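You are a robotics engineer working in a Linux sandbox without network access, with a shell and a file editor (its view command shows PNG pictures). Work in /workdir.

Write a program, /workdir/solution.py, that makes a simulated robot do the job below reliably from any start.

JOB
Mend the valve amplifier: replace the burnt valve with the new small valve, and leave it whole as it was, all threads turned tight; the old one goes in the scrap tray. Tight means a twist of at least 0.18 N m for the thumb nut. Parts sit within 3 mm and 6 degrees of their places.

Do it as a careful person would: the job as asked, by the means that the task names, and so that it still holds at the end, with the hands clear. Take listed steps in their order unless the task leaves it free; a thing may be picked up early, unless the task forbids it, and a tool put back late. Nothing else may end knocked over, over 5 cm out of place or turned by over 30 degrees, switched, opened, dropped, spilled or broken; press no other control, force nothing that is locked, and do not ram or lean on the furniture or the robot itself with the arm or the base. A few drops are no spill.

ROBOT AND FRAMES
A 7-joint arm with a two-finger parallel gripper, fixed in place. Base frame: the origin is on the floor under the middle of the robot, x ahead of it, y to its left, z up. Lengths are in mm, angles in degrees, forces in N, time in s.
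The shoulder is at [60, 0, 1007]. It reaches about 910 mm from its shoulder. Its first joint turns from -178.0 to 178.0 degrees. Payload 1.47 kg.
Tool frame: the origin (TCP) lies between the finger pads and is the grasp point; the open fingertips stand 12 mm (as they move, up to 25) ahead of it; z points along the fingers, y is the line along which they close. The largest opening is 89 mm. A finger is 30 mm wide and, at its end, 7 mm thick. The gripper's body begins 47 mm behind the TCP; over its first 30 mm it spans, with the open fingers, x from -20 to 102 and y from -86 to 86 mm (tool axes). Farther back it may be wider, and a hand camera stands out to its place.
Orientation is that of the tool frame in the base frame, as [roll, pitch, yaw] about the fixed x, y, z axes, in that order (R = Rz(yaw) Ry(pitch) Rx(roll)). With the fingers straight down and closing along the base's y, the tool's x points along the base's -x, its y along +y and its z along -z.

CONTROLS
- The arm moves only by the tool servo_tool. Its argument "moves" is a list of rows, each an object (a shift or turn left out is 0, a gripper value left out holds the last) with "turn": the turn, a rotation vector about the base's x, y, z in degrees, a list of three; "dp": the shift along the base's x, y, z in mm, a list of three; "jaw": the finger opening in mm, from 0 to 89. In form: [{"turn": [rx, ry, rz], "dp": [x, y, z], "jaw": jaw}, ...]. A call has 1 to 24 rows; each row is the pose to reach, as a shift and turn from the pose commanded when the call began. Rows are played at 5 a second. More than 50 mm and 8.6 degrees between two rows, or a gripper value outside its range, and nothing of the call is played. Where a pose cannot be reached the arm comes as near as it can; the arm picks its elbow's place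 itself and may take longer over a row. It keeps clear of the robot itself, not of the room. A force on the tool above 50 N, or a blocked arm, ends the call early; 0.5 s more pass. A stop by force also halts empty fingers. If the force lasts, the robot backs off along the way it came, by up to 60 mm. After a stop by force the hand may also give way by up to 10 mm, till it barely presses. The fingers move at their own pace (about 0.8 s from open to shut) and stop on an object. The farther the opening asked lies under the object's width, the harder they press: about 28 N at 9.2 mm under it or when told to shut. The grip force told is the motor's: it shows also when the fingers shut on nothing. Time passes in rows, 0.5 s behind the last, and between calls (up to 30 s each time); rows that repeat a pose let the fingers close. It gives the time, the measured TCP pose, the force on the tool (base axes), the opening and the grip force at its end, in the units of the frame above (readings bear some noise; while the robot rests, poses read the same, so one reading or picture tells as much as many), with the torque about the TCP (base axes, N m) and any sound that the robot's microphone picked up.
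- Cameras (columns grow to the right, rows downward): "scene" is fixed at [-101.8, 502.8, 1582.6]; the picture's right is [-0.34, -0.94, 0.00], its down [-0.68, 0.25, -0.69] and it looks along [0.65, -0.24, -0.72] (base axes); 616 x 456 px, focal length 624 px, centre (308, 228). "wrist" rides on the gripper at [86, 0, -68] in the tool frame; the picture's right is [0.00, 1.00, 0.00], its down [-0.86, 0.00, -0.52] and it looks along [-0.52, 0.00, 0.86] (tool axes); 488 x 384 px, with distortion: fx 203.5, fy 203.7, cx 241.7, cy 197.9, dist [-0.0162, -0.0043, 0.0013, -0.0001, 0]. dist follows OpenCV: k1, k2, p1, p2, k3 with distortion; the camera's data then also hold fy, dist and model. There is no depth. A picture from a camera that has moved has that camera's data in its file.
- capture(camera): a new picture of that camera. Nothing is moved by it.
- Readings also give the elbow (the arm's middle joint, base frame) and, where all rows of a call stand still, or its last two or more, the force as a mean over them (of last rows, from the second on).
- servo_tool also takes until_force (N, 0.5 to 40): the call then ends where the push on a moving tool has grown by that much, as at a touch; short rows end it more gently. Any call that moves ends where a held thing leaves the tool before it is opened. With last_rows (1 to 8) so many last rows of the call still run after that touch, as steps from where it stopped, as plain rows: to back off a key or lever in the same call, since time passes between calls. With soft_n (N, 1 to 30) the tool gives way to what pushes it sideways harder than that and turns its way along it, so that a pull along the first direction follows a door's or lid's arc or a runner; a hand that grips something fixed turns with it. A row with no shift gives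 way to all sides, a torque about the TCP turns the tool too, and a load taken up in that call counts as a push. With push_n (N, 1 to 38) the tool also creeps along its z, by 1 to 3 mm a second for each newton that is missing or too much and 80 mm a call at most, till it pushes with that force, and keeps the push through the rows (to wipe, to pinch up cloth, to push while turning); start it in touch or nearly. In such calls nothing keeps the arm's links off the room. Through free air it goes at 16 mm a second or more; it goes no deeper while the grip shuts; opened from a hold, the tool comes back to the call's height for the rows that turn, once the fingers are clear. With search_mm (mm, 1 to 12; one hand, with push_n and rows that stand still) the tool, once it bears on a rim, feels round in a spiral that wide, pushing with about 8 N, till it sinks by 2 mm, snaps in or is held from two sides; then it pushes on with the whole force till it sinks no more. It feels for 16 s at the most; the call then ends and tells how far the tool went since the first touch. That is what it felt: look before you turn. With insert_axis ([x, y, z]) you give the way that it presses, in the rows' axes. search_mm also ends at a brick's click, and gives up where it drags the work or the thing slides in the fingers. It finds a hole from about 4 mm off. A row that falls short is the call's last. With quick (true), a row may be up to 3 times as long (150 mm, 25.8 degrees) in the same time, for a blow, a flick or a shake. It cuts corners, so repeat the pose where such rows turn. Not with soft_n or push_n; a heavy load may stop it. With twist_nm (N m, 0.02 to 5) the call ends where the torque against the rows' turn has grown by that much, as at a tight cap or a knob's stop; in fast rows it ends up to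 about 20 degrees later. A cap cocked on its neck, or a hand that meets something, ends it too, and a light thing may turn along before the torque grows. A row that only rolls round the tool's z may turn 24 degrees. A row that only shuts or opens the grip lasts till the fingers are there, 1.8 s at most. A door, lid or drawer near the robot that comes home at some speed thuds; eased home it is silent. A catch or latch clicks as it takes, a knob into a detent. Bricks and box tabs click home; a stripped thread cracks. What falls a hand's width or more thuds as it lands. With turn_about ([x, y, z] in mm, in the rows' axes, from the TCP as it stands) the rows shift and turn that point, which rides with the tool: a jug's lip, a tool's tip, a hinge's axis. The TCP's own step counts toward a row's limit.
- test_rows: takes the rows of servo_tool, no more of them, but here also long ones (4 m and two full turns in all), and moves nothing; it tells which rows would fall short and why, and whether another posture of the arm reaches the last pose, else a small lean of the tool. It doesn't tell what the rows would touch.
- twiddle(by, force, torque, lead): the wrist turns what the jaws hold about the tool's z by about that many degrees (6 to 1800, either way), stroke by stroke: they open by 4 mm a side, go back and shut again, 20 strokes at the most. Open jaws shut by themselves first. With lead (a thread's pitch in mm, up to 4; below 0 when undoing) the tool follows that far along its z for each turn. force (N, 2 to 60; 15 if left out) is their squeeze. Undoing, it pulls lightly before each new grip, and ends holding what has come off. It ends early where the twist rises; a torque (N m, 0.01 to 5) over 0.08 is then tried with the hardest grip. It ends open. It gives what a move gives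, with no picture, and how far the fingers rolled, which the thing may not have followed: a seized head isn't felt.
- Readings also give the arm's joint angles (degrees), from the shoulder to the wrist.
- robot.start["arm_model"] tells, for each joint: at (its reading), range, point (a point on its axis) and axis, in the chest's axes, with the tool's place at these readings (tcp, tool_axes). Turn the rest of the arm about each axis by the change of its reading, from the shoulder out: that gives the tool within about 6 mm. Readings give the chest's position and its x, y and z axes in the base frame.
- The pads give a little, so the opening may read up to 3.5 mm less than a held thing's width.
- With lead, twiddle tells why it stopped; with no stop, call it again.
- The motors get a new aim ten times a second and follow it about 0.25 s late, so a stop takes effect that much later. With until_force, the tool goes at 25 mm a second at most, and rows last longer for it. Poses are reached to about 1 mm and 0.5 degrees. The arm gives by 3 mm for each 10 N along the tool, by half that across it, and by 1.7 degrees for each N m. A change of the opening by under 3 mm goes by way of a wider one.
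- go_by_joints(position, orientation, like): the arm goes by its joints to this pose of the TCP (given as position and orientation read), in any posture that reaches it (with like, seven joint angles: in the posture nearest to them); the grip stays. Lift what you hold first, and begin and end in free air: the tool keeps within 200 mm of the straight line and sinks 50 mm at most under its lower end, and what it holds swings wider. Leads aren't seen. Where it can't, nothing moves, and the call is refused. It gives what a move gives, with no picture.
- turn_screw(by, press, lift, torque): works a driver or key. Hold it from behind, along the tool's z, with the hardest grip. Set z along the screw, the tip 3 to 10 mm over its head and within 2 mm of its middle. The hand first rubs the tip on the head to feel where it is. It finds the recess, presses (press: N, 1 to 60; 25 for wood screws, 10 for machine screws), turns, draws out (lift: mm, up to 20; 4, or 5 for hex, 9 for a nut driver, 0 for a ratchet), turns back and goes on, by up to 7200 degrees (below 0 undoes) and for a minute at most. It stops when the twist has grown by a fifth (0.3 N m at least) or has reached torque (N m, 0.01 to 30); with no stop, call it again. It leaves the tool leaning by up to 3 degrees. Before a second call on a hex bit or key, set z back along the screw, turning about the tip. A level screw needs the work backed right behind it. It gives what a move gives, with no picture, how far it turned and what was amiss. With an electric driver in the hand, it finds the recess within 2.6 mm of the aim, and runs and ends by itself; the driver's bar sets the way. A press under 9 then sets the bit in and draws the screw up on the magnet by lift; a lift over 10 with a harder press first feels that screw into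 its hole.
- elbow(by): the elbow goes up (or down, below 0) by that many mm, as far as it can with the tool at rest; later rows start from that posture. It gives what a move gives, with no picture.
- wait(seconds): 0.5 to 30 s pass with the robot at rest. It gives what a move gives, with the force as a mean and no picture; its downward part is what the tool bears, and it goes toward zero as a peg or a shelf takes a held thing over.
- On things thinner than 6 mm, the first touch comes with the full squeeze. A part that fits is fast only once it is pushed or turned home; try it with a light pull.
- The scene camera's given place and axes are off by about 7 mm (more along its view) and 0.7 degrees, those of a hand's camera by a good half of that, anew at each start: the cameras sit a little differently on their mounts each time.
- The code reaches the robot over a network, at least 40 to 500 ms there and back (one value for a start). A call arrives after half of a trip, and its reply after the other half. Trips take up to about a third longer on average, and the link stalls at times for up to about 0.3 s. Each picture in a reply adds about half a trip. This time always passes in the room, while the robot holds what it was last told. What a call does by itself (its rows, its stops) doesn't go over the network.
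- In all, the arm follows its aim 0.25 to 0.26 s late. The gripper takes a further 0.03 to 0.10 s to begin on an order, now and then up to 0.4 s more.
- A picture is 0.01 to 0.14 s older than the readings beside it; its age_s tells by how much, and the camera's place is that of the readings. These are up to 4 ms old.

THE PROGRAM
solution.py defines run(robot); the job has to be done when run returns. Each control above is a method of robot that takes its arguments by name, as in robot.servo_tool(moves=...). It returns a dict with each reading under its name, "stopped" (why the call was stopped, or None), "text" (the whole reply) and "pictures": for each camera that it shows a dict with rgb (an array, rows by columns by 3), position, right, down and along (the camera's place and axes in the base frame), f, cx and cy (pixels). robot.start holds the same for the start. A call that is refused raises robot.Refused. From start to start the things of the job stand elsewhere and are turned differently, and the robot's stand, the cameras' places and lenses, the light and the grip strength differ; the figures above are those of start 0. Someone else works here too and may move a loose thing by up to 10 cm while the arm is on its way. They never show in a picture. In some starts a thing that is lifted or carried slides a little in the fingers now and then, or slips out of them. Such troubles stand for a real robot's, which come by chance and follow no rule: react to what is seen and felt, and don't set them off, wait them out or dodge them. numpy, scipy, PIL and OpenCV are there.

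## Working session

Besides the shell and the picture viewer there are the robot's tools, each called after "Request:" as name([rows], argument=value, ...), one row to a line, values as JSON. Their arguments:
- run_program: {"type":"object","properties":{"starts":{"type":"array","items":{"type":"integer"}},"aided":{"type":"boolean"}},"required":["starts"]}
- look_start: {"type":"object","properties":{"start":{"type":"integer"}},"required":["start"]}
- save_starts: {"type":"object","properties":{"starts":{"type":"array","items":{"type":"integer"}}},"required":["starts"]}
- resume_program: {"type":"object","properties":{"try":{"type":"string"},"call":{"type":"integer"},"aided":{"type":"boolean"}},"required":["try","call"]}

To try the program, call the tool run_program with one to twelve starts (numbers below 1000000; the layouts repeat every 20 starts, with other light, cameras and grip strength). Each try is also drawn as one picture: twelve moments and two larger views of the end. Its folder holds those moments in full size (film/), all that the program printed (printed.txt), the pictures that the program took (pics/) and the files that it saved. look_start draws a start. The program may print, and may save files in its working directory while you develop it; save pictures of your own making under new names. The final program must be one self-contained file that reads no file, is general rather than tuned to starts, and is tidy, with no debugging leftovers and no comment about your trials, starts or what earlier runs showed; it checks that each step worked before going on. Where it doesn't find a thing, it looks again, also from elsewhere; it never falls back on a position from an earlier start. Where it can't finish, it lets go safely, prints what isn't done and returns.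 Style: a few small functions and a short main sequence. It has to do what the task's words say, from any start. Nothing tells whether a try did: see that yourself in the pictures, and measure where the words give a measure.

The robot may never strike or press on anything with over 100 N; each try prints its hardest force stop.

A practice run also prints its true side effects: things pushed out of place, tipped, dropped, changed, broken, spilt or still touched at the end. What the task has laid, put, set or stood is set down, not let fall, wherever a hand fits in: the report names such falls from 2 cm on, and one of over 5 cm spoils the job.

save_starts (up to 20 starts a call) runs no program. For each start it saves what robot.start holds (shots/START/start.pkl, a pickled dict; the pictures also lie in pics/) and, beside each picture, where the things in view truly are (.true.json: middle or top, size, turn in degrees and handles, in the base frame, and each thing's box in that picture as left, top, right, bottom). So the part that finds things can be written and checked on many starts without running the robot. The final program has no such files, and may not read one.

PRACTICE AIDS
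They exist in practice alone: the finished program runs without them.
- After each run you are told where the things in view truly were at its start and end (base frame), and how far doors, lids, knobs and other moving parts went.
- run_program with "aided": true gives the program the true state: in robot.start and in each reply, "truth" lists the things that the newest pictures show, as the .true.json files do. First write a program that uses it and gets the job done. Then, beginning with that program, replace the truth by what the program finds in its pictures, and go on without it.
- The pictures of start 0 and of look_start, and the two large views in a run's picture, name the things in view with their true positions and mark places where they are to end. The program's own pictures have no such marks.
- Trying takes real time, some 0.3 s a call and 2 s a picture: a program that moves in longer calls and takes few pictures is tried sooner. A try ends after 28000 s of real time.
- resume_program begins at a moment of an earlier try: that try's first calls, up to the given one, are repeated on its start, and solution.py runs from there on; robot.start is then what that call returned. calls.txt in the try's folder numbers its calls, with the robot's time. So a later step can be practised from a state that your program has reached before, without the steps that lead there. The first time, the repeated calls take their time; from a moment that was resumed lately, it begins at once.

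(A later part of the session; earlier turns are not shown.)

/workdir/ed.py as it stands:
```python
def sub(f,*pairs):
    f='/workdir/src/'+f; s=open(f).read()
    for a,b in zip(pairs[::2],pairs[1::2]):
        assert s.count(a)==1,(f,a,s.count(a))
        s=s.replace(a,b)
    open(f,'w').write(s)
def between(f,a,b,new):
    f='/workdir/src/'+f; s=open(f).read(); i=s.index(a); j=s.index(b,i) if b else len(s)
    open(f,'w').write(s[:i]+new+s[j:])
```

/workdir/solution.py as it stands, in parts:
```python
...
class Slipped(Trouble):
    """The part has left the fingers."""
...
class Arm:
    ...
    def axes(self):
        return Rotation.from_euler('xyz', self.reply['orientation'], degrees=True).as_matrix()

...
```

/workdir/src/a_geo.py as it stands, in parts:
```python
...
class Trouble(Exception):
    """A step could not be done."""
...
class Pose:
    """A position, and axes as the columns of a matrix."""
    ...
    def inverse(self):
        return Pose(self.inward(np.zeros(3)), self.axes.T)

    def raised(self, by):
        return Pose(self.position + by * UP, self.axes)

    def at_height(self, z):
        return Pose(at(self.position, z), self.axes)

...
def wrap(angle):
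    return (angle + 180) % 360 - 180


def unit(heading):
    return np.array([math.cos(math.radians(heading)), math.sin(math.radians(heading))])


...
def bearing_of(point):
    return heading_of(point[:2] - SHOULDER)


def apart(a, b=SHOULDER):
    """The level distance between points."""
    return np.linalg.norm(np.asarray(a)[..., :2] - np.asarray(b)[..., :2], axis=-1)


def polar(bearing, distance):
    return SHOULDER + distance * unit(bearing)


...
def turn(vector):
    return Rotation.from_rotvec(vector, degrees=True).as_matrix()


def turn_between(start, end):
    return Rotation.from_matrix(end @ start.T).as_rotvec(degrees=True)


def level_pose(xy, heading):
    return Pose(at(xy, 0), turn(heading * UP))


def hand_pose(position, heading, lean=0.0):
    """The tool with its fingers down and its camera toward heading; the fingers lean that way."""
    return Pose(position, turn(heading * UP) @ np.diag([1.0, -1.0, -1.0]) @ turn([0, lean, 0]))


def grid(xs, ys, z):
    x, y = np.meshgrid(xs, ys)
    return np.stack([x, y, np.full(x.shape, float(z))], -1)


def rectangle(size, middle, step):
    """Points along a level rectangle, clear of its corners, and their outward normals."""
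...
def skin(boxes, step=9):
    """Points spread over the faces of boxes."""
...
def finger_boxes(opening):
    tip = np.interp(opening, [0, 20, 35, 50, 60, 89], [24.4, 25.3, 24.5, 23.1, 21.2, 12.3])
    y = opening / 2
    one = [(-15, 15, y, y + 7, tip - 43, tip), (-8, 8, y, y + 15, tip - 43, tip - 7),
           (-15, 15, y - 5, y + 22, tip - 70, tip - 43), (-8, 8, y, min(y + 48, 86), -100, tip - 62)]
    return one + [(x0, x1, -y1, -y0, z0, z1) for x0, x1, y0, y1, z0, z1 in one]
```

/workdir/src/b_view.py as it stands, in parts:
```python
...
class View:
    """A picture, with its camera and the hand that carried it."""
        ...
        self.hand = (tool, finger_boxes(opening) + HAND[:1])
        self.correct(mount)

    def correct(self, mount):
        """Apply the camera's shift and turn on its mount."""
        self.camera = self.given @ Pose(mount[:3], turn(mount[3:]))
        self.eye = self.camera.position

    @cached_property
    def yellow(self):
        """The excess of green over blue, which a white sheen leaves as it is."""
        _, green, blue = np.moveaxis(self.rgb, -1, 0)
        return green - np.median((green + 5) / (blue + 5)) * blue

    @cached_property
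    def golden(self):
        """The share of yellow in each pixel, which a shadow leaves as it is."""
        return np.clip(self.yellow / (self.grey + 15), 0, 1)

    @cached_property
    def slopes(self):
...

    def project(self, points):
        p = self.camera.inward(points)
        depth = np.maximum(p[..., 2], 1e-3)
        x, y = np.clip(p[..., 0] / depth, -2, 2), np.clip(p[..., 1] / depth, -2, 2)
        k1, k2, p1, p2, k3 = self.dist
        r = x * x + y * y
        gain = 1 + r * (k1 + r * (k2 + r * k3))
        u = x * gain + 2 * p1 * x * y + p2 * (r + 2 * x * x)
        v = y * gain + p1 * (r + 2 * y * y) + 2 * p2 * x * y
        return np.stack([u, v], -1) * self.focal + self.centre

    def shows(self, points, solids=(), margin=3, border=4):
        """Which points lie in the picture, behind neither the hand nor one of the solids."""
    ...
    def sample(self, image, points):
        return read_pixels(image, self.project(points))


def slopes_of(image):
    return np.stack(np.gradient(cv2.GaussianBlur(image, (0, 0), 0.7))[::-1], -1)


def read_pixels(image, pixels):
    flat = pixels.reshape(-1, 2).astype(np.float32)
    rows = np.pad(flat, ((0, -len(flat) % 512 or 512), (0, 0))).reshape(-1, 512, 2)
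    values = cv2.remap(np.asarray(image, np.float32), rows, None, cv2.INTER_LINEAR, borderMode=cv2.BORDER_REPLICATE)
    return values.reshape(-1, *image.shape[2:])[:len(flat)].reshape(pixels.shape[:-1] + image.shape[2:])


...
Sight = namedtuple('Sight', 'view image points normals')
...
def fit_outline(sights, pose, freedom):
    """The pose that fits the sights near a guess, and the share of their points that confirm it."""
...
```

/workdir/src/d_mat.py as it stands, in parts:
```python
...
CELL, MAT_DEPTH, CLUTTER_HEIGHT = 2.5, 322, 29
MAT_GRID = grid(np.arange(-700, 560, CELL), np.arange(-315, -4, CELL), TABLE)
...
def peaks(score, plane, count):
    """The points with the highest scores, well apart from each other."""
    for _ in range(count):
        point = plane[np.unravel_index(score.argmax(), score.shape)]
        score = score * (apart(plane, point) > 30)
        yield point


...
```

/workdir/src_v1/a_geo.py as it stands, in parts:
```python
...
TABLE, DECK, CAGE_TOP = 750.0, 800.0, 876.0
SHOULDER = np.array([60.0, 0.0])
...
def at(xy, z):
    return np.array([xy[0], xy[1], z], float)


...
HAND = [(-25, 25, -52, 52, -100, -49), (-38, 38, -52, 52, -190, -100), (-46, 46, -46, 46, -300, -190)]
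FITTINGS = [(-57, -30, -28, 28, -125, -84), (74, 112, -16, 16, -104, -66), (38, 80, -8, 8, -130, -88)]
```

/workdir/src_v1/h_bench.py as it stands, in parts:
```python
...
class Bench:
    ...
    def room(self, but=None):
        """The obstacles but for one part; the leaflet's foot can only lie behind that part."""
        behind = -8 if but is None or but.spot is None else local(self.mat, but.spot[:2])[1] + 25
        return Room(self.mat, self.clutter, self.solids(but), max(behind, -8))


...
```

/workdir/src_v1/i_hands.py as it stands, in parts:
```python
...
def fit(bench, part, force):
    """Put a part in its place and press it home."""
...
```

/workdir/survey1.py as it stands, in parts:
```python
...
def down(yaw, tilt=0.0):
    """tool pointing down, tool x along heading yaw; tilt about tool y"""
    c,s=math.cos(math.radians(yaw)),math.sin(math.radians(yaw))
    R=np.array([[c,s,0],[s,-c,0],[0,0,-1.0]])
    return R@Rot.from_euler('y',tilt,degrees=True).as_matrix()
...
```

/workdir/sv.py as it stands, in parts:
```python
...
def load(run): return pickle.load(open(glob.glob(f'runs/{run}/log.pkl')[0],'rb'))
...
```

```bash
cd /workdir && cat > src/e_parts.py <<'E'


# ---------------------------------------------------------------- the kinds of parts

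STANDING, LYING, ON_SIDE = np.eye(3), turn([0, 90, 0]), turn([90, 0, 0])


class Kind:
    """A kind of part. Its frame lies in its middle, with z up when it stands.

    grip is the height of the TCP over its foot. A round part has a profile of (height, radius)
    and the radii of the rings that show on its ends.
    """

    def __init__(self, size, grip, profile=(), rings=()):
        self.half, self.grip, self.profile, self.rings = np.array(size) / 2, grip, profile, rings
        self.box = np.outer(self.half, (-1, 1)).ravel()

    def resting(self, point, heading, attitude=STANDING):
        """The spot of a part that rests on a point."""
        return Pose(point, turn(heading * UP) @ attitude).raised(np.abs(attitude[2]) @ self.half)

    def solid(self, spot):
        corners = spot.outward(skin([self.box], 200))
        middle, (length, width), heading = cv2.minAreaRect(corners[:, :2].astype(np.float32))
        return level_pose(middle, heading), [(-length / 2, length / 2, -width / 2, width / 2, TABLE, corners[:, 2].max())]

    def turns_left(self, axes):
        """How many quarter turns a part with these axes is from standing; a nut stands either way up."""
        return (1, 2, 2 * (axes[2, 2] < 0 and self is not NUT))[np.abs(axes[2]).argmax()]


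VALVE = Kind((21, 21, 54), 46, [(7, 9), (9, 10.5), (43, 10.5), (47, 9), (50, 5.5), (51, 2)])
CAN = Kind((28, 28, 65), 54, [(0, 14), (65, 14)], (14, 4.5))
NUT = Kind((25.4, 25.4, 16), 27, [(0, 12.7), (16, 12.7)], (3.3,))
CAGE = Kind((180, 50, 76), 62)


# ---------------------------------------------------------------- finding round parts

CIRCLE = np.array([at(unit(angle), 0) for angle in range(0, 360, 12)])


def trace(pixels, count):
    """Points spread along the hull of some pixels, and its outward normals."""
    hull = cv2.convexHull(pixels.astype(np.float32))[:, 0].astype(float)
    hull = np.vstack([hull, hull[:1]])
    run = np.concatenate([[0], np.cumsum(np.linalg.norm(np.diff(hull, axis=0), axis=1))])
    steps = np.linspace(0, run[-1], count, endpoint=False)
    pixels = np.stack([np.interp(steps, run, hull[:, k]) for k in (0, 1)], 1)
    normals = (np.roll(pixels, -1, 0) - np.roll(pixels, 1, 0))[:, ::-1] * [1, -1]
    normals /= np.linalg.norm(normals, axis=1, keepdims=True) + 1e-9
    return pixels, normals * np.sign(np.sum(normals * (pixels - pixels.mean(0))))


def outline(view, kind, spot):
    """Pixels and normals along a round part's silhouette and along the rings on the end that is in view."""
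    def circle(z, radius):
        return view.project(spot.outward(radius * CIRCLE + z * UP))

    eye = spot.inward(view.eye)
    loops = [trace(np.vstack([circle(height - kind.half[2], radius) for height, radius in kind.profile]), 40)]
    if abs(eye[2]) > 0.5 * np.linalg.norm(eye):
        loops += [trace(circle(np.sign(eye[2]) * kind.half[2], radius), int(8 + radius)) for radius in kind.rings]
    return map(np.vstack, zip(*loops))


def outline_match(view, kind, spot, shifts):
    """How well the picture shows the part's outline, with calm around it, at each shift of spot."""
    slopes = view.golden_slopes if kind is NUT else view.slopes
    pixels, normals = outline(view, kind, spot)
    pixels = pixels + (view.project(spot.position + shifts) - view.project(spot.position))[:, None]
    on, out = read_pixels(slopes, pixels), read_pixels(slopes, pixels + 3 * normals)
    across, along = np.abs((on * normals).sum(-1)), np.abs((on * normals[:, ::-1] * [1, -1]).sum(-1))
    edge, busy = np.maximum(across - 0.7 * along, 0), np.linalg.norm(out, axis=-1)
    return (edge / (edge + 0.04) - 0.6 * busy / (busy + 0.08)).mean(1)


def fit_round(views, kind, guesses, reach):
    """The spot within reach of one of the guesses that matches best, and its match."""
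    def best(spots, reach, step):
        shifts = grid(*[np.arange(-reach, reach + step / 2, step)] * 2, 0).reshape(-1, 3)
        match = np.array([np.mean([outline_match(view, kind, spot, shifts) for view in views], 0) for spot in spots])
        k, shift = np.unravel_index(match.argmax(), match.shape)
        return Pose(spots[k].position + shifts[shift], spots[k].axes), match.max()

    spot, match = best(guesses, reach, 1.5)
    for step in (0.75, 0.25):
        angles = step * np.arange(-12, 13, 4) if kind.turns_left(spot.axes) else [0]
        spot, match = best([Pose(spot.position, turn(angle * UP) @ spot.axes) for angle in angles], 4 * step, step)
    return spot, match


def dome_first(views, spot):
    """The spot of a lying valve, headed toward the crosswise rim of its dome, away from its thin pins."""
    middle, axis = spot.position, spot.axes[:, 2]
    a, b = np.meshgrid(np.arange(-28, 28.1, 0.5), np.arange(-10, 10.1, 0.5))
    ends, lead = np.sign(a) * (np.abs(a) >= 13), 0.0
    for view in views:
        side = np.cross(view.eye - middle, axis)
        patch = middle + (a[..., None] + 2) * axis + b[..., None] * side / np.linalg.norm(side)
        level = np.log(view.sample(view.grey, patch) + 10)
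        rim = np.abs(np.gradient(level, axis=1)) * ends
        pins = np.minimum(ndimage.white_tophat(level, (7, 1)), 0.2) * ends
        lead += (rim[np.abs(b) <= 3].mean() - 2.5 * pins[np.abs(b) <= 7].mean()) / np.sum((view.eye - middle) ** 2)
    return spot if lead > 0 else spot @ Pose(4 * UP, turn([180, 0, 0]))


# ---------------------------------------------------------------- finding the cage by its label

LABEL = 39 * UP
LABEL_EDGE, LABEL_INSIDE, LABEL_OUTSIDE = (rectangle(np.add(LABEL_SIZE, more), LABEL, 2) for more in (0, -5, 7))


def facing(views, spot, solids=()):
    """The views that show the label of a cage at this spot."""
    rays = [spot.inward(view.eye) - LABEL for view in views]
    return [view for view, ray in zip(views, rays)
            if ray[2] > 0.2 * np.linalg.norm(ray) and view.shows(spot.outward([LABEL]), solids, 8, 20)[0]]


def label_contrast(views, spot, solids=()):
    """How much yellower the label of a cage at this spot is than what is round it, summed over the views."""
    inside, outside = spot.outward(LABEL_INSIDE[0]), spot.outward(LABEL_OUTSIDE[0])
    return sum(np.mean(view.sample(view.golden, inside)) - np.mean(view.sample(view.golden, outside)) - 0.15
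               for view in facing(views, spot, solids))


def fit_label(views, spot, freedom):
    """The cage's spot near a guess, with its triangle toward y, and the share of the label's edge confirmed."""
    spot, quality = fit_outline([Sight(view, view.yellow, *LABEL_EDGE) for view in views], spot, freedom)
    apex, base = (spot.outward(grid(np.arange(-12, 13), side * np.arange(7, 12), LABEL[2])) for side in (1, -1))
    lead = sum(np.mean(view.sample(view.yellow, apex) - view.sample(view.yellow, base)) for view in views)
    return spot if lead > 0 else spot @ Pose(np.zeros(3), turn(180 * UP)), quality


def cage_guesses(views, near):
    """Resting spots near a point that would put the label on something yellow."""
    for attitude, level in ((STANDING, TABLE), (STANDING, DECK + 6), (ON_SIDE, TABLE), (LYING, TABLE)):
        height = CAGE.resting(level * UP, 0, attitude).outward(LABEL)[2]
        plane = grid(*[middle + np.arange(-180, 180, CELL) for middle in near[:2]], height)
        for view in views:
            yellow = ndimage.gaussian_filter(view.sample(view.golden, plane) * view.shows(plane), 4)
            for point, heading in itertools.product(peaks(yellow, plane, 4), range(0, 360, 20)):
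                yield Pose(point, turn(heading * UP) @ attitude) @ Pose(-LABEL)


def find_cage(views, near, solids):
    """The likeliest spot of the cage near a point, and the share of the label's edge confirmed."""
    fits = []
    for guess in sorted(cage_guesses(views, near), key=lambda spot: -label_contrast(views, spot, solids))[:6]:
        upward = np.abs(guess.axes[2]) > 0.5
        freedom = np.concatenate([np.where(upward, 1, 20), np.where(upward, 20, 1)])
        fits.append(fit_label(facing(views, guess, solids), guess, freedom))
    return max(fits, key=lambda fit: fit[1] * label_contrast(views, fit[0], solids))
E
cat > src/f_room.py <<'E'


# ---------------------------------------------------------------- room for the hand

BODY = np.vstack([skin(HAND[:1] + FITTINGS), skin(HAND[1:], 18)])
LEAFLET_LEAN = math.radians(28)
WRIST_RANGE = 130


def within_reach(pose, spare=6):
    flange = pose.outward(-269 * UP) - at(SHOULDER, 1007)
    along = flange @ pose.axes[:, 2]
    return math.hypot(along, np.linalg.norm(flange - along * pose.axes[:, 2]) - 76) < 649 - spare


class Room:
    """What the hand has to keep clear of: solids, low clutter on the mat and the leaning leaflet."""

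    def __init__(self, mat, clutter, solids, leaflet_foot):
        self.mat, self.solids, self.leaflet_foot = mat, solids, leaflet_foot
        self.spacing = CELL * (ndimage.distance_transform_edt(~clutter) - ndimage.distance_transform_edt(clutter))

    def gap(self, points):
        """Each point's distance from the nearest obstacle."""
        on_mat, height = self.mat.inward(points), points[..., 2] - TABLE
        gap = math.sin(LEAFLET_LEAN) * height - math.cos(LEAFLET_LEAN) * (on_mat[..., 1] - self.leaflet_foot)
        aside = read_pixels(self.spacing, (on_mat[..., :2] - MAT_GRID[0, 0, :2]) / CELL)
        above = height - CLUTTER_HEIGHT
        gap = np.minimum(gap, np.where(above > 0, np.hypot(np.maximum(aside, 0), above), aside))
        for pose, boxes in self.solids:
            own = pose.inward(points)
            for box in boxes:
                out = np.maximum(box[0::2] - own, own - box[1::2])
                gap = np.minimum(gap, np.linalg.norm(np.maximum(out, 0), axis=-1) + np.minimum(out.max(-1), 0))
        return gap

    def top(self, points, margin=0):
        """The height of the table, the leaflet or the highest solid within margin of each point."""
        behind = self.mat.inward(points)[..., 1] + margin - self.leaflet_foot
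        top = TABLE + np.clip(behind / math.tan(LEAFLET_LEAN), 0, 270)
        for pose, boxes in self.solids:
            x, y, _ = np.moveaxis(pose.inward(points), -1, 0)
            for x0, x1, y0, y1, _, z in boxes:
                top = np.maximum(top, z * ((x0 - margin < x) & (x < x1 + margin) & (y0 - margin < y) & (y < y1 + margin)))
        return top

    def clearance(self, pose, opening):
        """The open hand's least distance from anything at a pose."""
        if not within_reach(pose) or abs(pose.roll) > WRIST_RANGE + 1:
            return -math.inf
        body, fingers = pose.outward(BODY), pose.outward(skin(finger_boxes(opening)))
        return min(self.gap(body).min(), self.gap(fingers).min(), body[:, 2].min() - TABLE)

    def parking(self, kind, attitude, near):
        """Free spots on the mat for a part in this attitude, the best first."""
        points = self.mat.outward(grid(np.arange(-480, 301, 20), np.arange(-290, -30, 20), TABLE + 10)).reshape(-1, 3)
        points = points[(apart(points) > 350) & (apart(points) < 640)]
        length, width, _ = np.abs(attitude) @ kind.half
        options = []
        for roll in range(-120, 121, 20):
            headings = [bearing_of(point) + roll for point in points]
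            along = np.array([at(unit(heading), 0) for heading in headings])
            spine = points[:, None] + along[:, None] * np.linspace(-1, 1, 5)[:, None] * (length - width)
            inside = self.mat.inward(spine)[..., 1].min(1) + MAT_DEPTH
            score = np.minimum(np.minimum(self.gap(spine).min(1), inside) - 1.3 * width, 70)
            options += zip(score - 0.06 * apart(points, near) - 0.03 * abs(roll), points, headings)
        options.sort(key=lambda option: -option[0])
        return (kind.resting(at(point, TABLE), heading, attitude) for score, point, heading in options if score > -15)


# ---------------------------------------------------------------- ways to hold a part

class Grasp:
    """A way to hold a part: the hand's pose, and the attitude, seen along its heading, to set it down in."""

    def __init__(self, kind, spot, pose, attitude, slack=20):
        self.kind, self.pose, self.attitude = kind, pose, attitude
        self.hold = pose.inverse() @ spot
        self.width = 2 * kind.half[np.abs(self.hold.axes[1]).argmax()]
        self.opening = min(self.width + slack, 89)
        self.upright = kind.turns_left(attitude) == 0 and abs(self.hold.axes[2, 2]) > 0.99

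    def pose_for(self, spot):
        """The hand's pose that brings the part to a spot."""
        return spot @ self.hold.inverse()


def finger_corner(lean):
    """The lowest corner of a leaning finger, from the TCP, with x along the heading."""
    return hand_pose(np.zeros(3), 0, lean).outward([-15 * np.sign(lean), 0, 25])


def standing_grips(kind, half):
    """(cost, TCP from the part's middle, lean) for a part that stands."""
    for lean, lift in itertools.product((0, 15, 30, 45), (0, 10)[:1 + (kind is not NUT)]):
        height = max(kind.grip + lift - lean / 3, 2 - finger_corner(lean)[2])
        yield lean + 30 * (lean > 0) + lift, (height - half[2]) * UP, lean


def fallen_grips(_, half):
    """The same for a fallen part, with the TCP outside its nearer face."""
    for lean, along, lift in itertools.product((50, 30, 0, -25), (-5, 6), (0, 3)):
        x, _, z = (along, 0, lift - min(half[2] - 2, 12)) - finger_corner(lean)
        point = (min(x, -half[0] - 3), 0, z) if half[0] < half[2] else (x, 0, max(z, half[2] + 3))
        yield abs(lean) / 5 + 3 * lift + along / 2, point, lean


def grasps(kind, spot):
    """Ways to hold a part at a spot, with their costs. Leaning by 50, the hand can give it a quarter turn."""
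    up = np.round(spot.axes[2] * (np.abs(spot.axes[2]) == np.abs(spot.axes[2]).max()) + 0.0)
    for ahead in np.vstack([np.eye(3), -np.eye(3)]):
        attitude = np.array([ahead, np.cross(up, ahead), up])
        half = np.abs(attitude) @ kind.half
        if not 0 < half[1] < 40 or (kind.profile and attitude[1, 2]):
            continue
        for cost, point, lean in (fallen_grips if kind.turns_left(attitude) else standing_grips)(kind, half):
            tool = Pose(np.zeros(3), attitude.T) @ hand_pose(point, 0, lean)
            after = min([attitude, LYING @ attitude][:1 + (lean == 50)], key=kind.turns_left)
            if not (np.abs(tool.outward(BODY)) < kind.half + 4).all(1).any():
                for slack in (20, 8):
                    yield cost + 60 * kind.turns_left(after) - slack / 2, Grasp(kind, spot, spot @ tool, after, slack)


def choose_grasp(room, kind, spot, missed=()):
    """The best way to hold a part, shunning the headings at which it was missed; None if there is no room."""
    yaws = range(0, 90, 15) if kind.profile and not kind.turns_left(spot.axes) else [0]
    best, choice = -math.inf, None
    for cost, grasp in (option for yaw in yaws for option in grasps(kind, spot @ Pose(np.zeros(3), turn(yaw * UP)))):
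        cost += abs(grasp.pose.roll) / 30 + 20 * sum(abs(wrap(grasp.pose.heading - miss)) < 30 for miss in missed)
        if 20 - cost > best:
            gap = room.clearance(grasp.pose, grasp.opening)
            score = min(gap, 20) - 15 * max(6 - gap, 0) - cost
            if gap > -6 and score > best:
                best, choice = score, grasp
    return choice


def choose_parking(room, grasp, near):
    """A free spot for a held part, from which it can be taken on toward standing."""
    kind, turns = grasp.kind, grasp.kind.turns_left(grasp.attitude)
    for spot in room.parking(kind, grasp.attitude, near):
        pose = grasp.pose_for(spot)
        if within_reach(pose, 25) and room.clearance(pose, grasp.opening) > 10:
            onward = choose_grasp(room, kind, spot)
            if onward and (kind.turns_left(onward.attitude) < turns or onward.upright):
                return spot
    raise Trouble('there is no room on the mat')
E
python3 - <<'E'
import sys; sys.path.insert(0,'/workdir')
from ed import *
sub('f_room.py',"    up = np.round(spot.axes[2] * (np.abs(spot.axes[2]) == np.abs(spot.axes[2]).max()) + 0.0)\n    for ahead in np.vstack([np.eye(3), -np.eye(3)]):",
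"    directions = np.vstack([np.eye(3), -np.eye(3)])\n    up = directions[(directions @ spot.axes[2]).argmax()]\n    for ahead in directions:")
sub('b_view.py','''    def project(self, points):''','''    @cached_property
    def golden_slopes(self):
        return slopes_of(0.7 * self.golden)

    def project(self, points):''')
E
cat > src/g_arm.py <<'E'


# ---------------------------------------------------------------- moving the arm

TRAVEL, OPEN = 975.0, 89.0
STILL = np.zeros(3)


def reaching(pose):
    """The pose, tilted outward and then drawn in as far as the arm needs to reach it."""
    outward = at(unit(bearing_of(pose.position)), 0)
    for step in range(400):
        tilt, inward = min(step / 2, 30), max(step - 60, 0) * 2
        reached = Pose(pose.position - inward * outward, turn(tilt * np.cross(outward, UP)) @ pose.axes)
        if within_reach(reached):
            break
    return reached


def path(start, end):
    """Poses from one to another, round the robot and within the range of its wrist."""
    tilts = [turn_between(np.eye(3), hand_pose(STILL, pose.heading).axes.T @ pose.axes) for pose in (start, end)]
    nearest, poses = min(340, apart(start.position), apart(end.position)), []
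    for share in np.linspace(0, 1, 121):
        position = start.position + share * (end.position - start.position)
        position[:2] = polar(bearing_of(position), max(apart(position), nearest))
        heading = bearing_of(position) + start.roll + share * (end.roll - start.roll)
        poses.append(hand_pose(position, heading) @ Pose(STILL, turn(tilts[0] + share * (tilts[1] - tilts[0]))))
    return poses


def paced(poses, step):
    """Of the poses along a path, one for each row, eased at both ends."""
    poses = [reaching(pose) for pose in poses]
    costs = [max(np.linalg.norm(b.position - a.position) / step, np.linalg.norm(turn_between(a.axes, b.axes)) / 6.5)
             for a, b in zip(poses, poses[1:])]
    run = np.concatenate([[0], np.cumsum(costs)])
    speeds = [0.5] + [1] * max(math.ceil(run[-1] - 1), 0) + [0.5]
    marks = run[-1] * np.cumsum(speeds) / sum(speeds)
    return [poses[k] for k in np.abs(run - marks[:-1, None]).argmin(1)] + poses[-1:]


class Arm:
    """The arm, its gripper and its camera. Guarded moves tell whether their guard ended them."""

    def __init__(self, robot):
        self.robot, self.reply = robot, robot.start
        self.jaw, self.mount = OPEN, np.zeros(6)
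        self.load = self.grasp = None

    @property
    def pose(self):
        return Pose(self.reply['position'], Rotation.from_euler('xyz', self.reply['orientation'], degrees=True).as_matrix())

    @property
    def push(self):
        """The upward force on the tool."""
        return self.reply.get('mean force', self.reply['wrist_force'])[2]

    @property
    def width(self):
        return self.reply['gripper_width']

    def play(self, rows, **guard):
        """Run rows of (shift, turn) and make sure that the load is still held."""
        moves = [{'dp': shift.tolist(), 'turn': roll.tolist(), 'jaw': float(self.jaw)} for shift, roll in rows]
        self.reply = self.robot.servo_tool(moves=moves, **guard)
        if self.load and self.width < self.grasp.width - 6:
            part, self.load = self.load, None
            part.lost_at = self.pose.position
            raise Slipped(part)
        if 'out of reach' in self.reply['text'] or (self.reply['stopped'] and not guard):
            raise Trouble(f'the arm fell short: {self.reply["stopped"] or "out of reach"}')
        return bool(self.reply['stopped'])

    def follow(self, poses, **guard):
        for first in range(0, len(poses), 24):
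            here = self.pose
            rows = [(pose.position - here.position, turn_between(here.axes, pose.axes)) for pose in poses[first:first + 24]]
            if self.play(rows, **guard):
                return True
        return False

    def glide(self, *stations, step=35, **guard):
        legs = zip((self.pose, *stations), stations)
        return self.follow([pose for leg in legs for pose in paced(path(*leg), step)], **guard)

    def travel(self, pose, opening=OPEN):
        """Bring the empty hand up, across and down."""
        if self.pose.z < TRAVEL - 5:
            self.glide(self.pose.at_height(TRAVEL))
        self.jaw = opening
        self.glide(*[pose.at_height(TRAVEL)] * int(pose.z < TRAVEL - 5), pose)

    def swing(self, pose):
        """Go to a pose by the joints, with the elbow up."""
        angles = Rotation.from_matrix(pose.axes).as_euler('xyz', degrees=True)
        self.reply = self.robot.go_by_joints(position=pose.position.tolist(), orientation=angles.tolist(),
                                             like=[bearing_of(pose.position), 10, 0, 80, 0, 80, -pose.roll])

    def settle(self, pose):
        """In free air, correct the pose until it reads as it should."""
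        pose = reaching(pose)
        for _ in range(2):
            miss, twist = pose.position - self.pose.position, turn_between(self.pose.axes, pose.axes)
            if np.linalg.norm(miss[:2]) < 0.7 and abs(miss[2]) < 1.2 and np.linalg.norm(twist) < 0.6:
                break
            self.play([(miss * (1 - 0.4 / max(np.linalg.norm(miss), 0.4)), twist)])

    def lift(self, by, step, rest=0, **guard):
        """Move straight up or down from the last aim, then rest for some rows."""
        heights = np.linspace(0, by, math.ceil(abs(by) / step) + 1)[1:].tolist() + [by] * rest
        return self.play([(height * UP, STILL) for height in heights], **guard)

    def rest(self, rows=3, **guard):
        return self.play([(STILL, STILL)] * rows, **guard)

    def roll(self, angle, lead=0.0, **guard):
        """Turn about the vertical, rising by lead for each turn."""
        angles = np.linspace(0, angle, math.ceil(abs(angle) / 23.9) + 1)[1:]
        return self.play([(lead * a / 360 * UP, a * UP) for a in angles], **guard)

    def set_jaw(self, opening):
        self.jaw = opening
        self.rest(2)

    def grip(self, part, grasp):
        self.set_jaw(grasp.width - 11)
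        if not -4.5 < self.width - grasp.width < 2.5:
            self.set_jaw(grasp.opening)
            raise Trouble(f'the {part.name} is not between the fingers')
        self.load, self.grasp = part, grasp

    def release(self):
        self.load = None
        self.set_jaw(self.grasp.opening)

    def look(self):
        return View(self.robot.capture(camera='wrist')['pictures']['wrist'], self.pose, self.width, self.mount)

    def look_from(self, pose):
        self.travel(pose)
        return self.look()
E
python3 - <<'E'
import pickle
s=pickle.load(open('/workdir/shots/0/start.pkl','rb'))
print(s['arm_model']['range'])
E
```

```text
[[-175.0, 175.0], [-116.0, 118.0], [-175.0, 175.0], [-3.0, 181.0], [-175.0, 175.0], [-95.0, 178.0], [-175.0, 175.0]]
```

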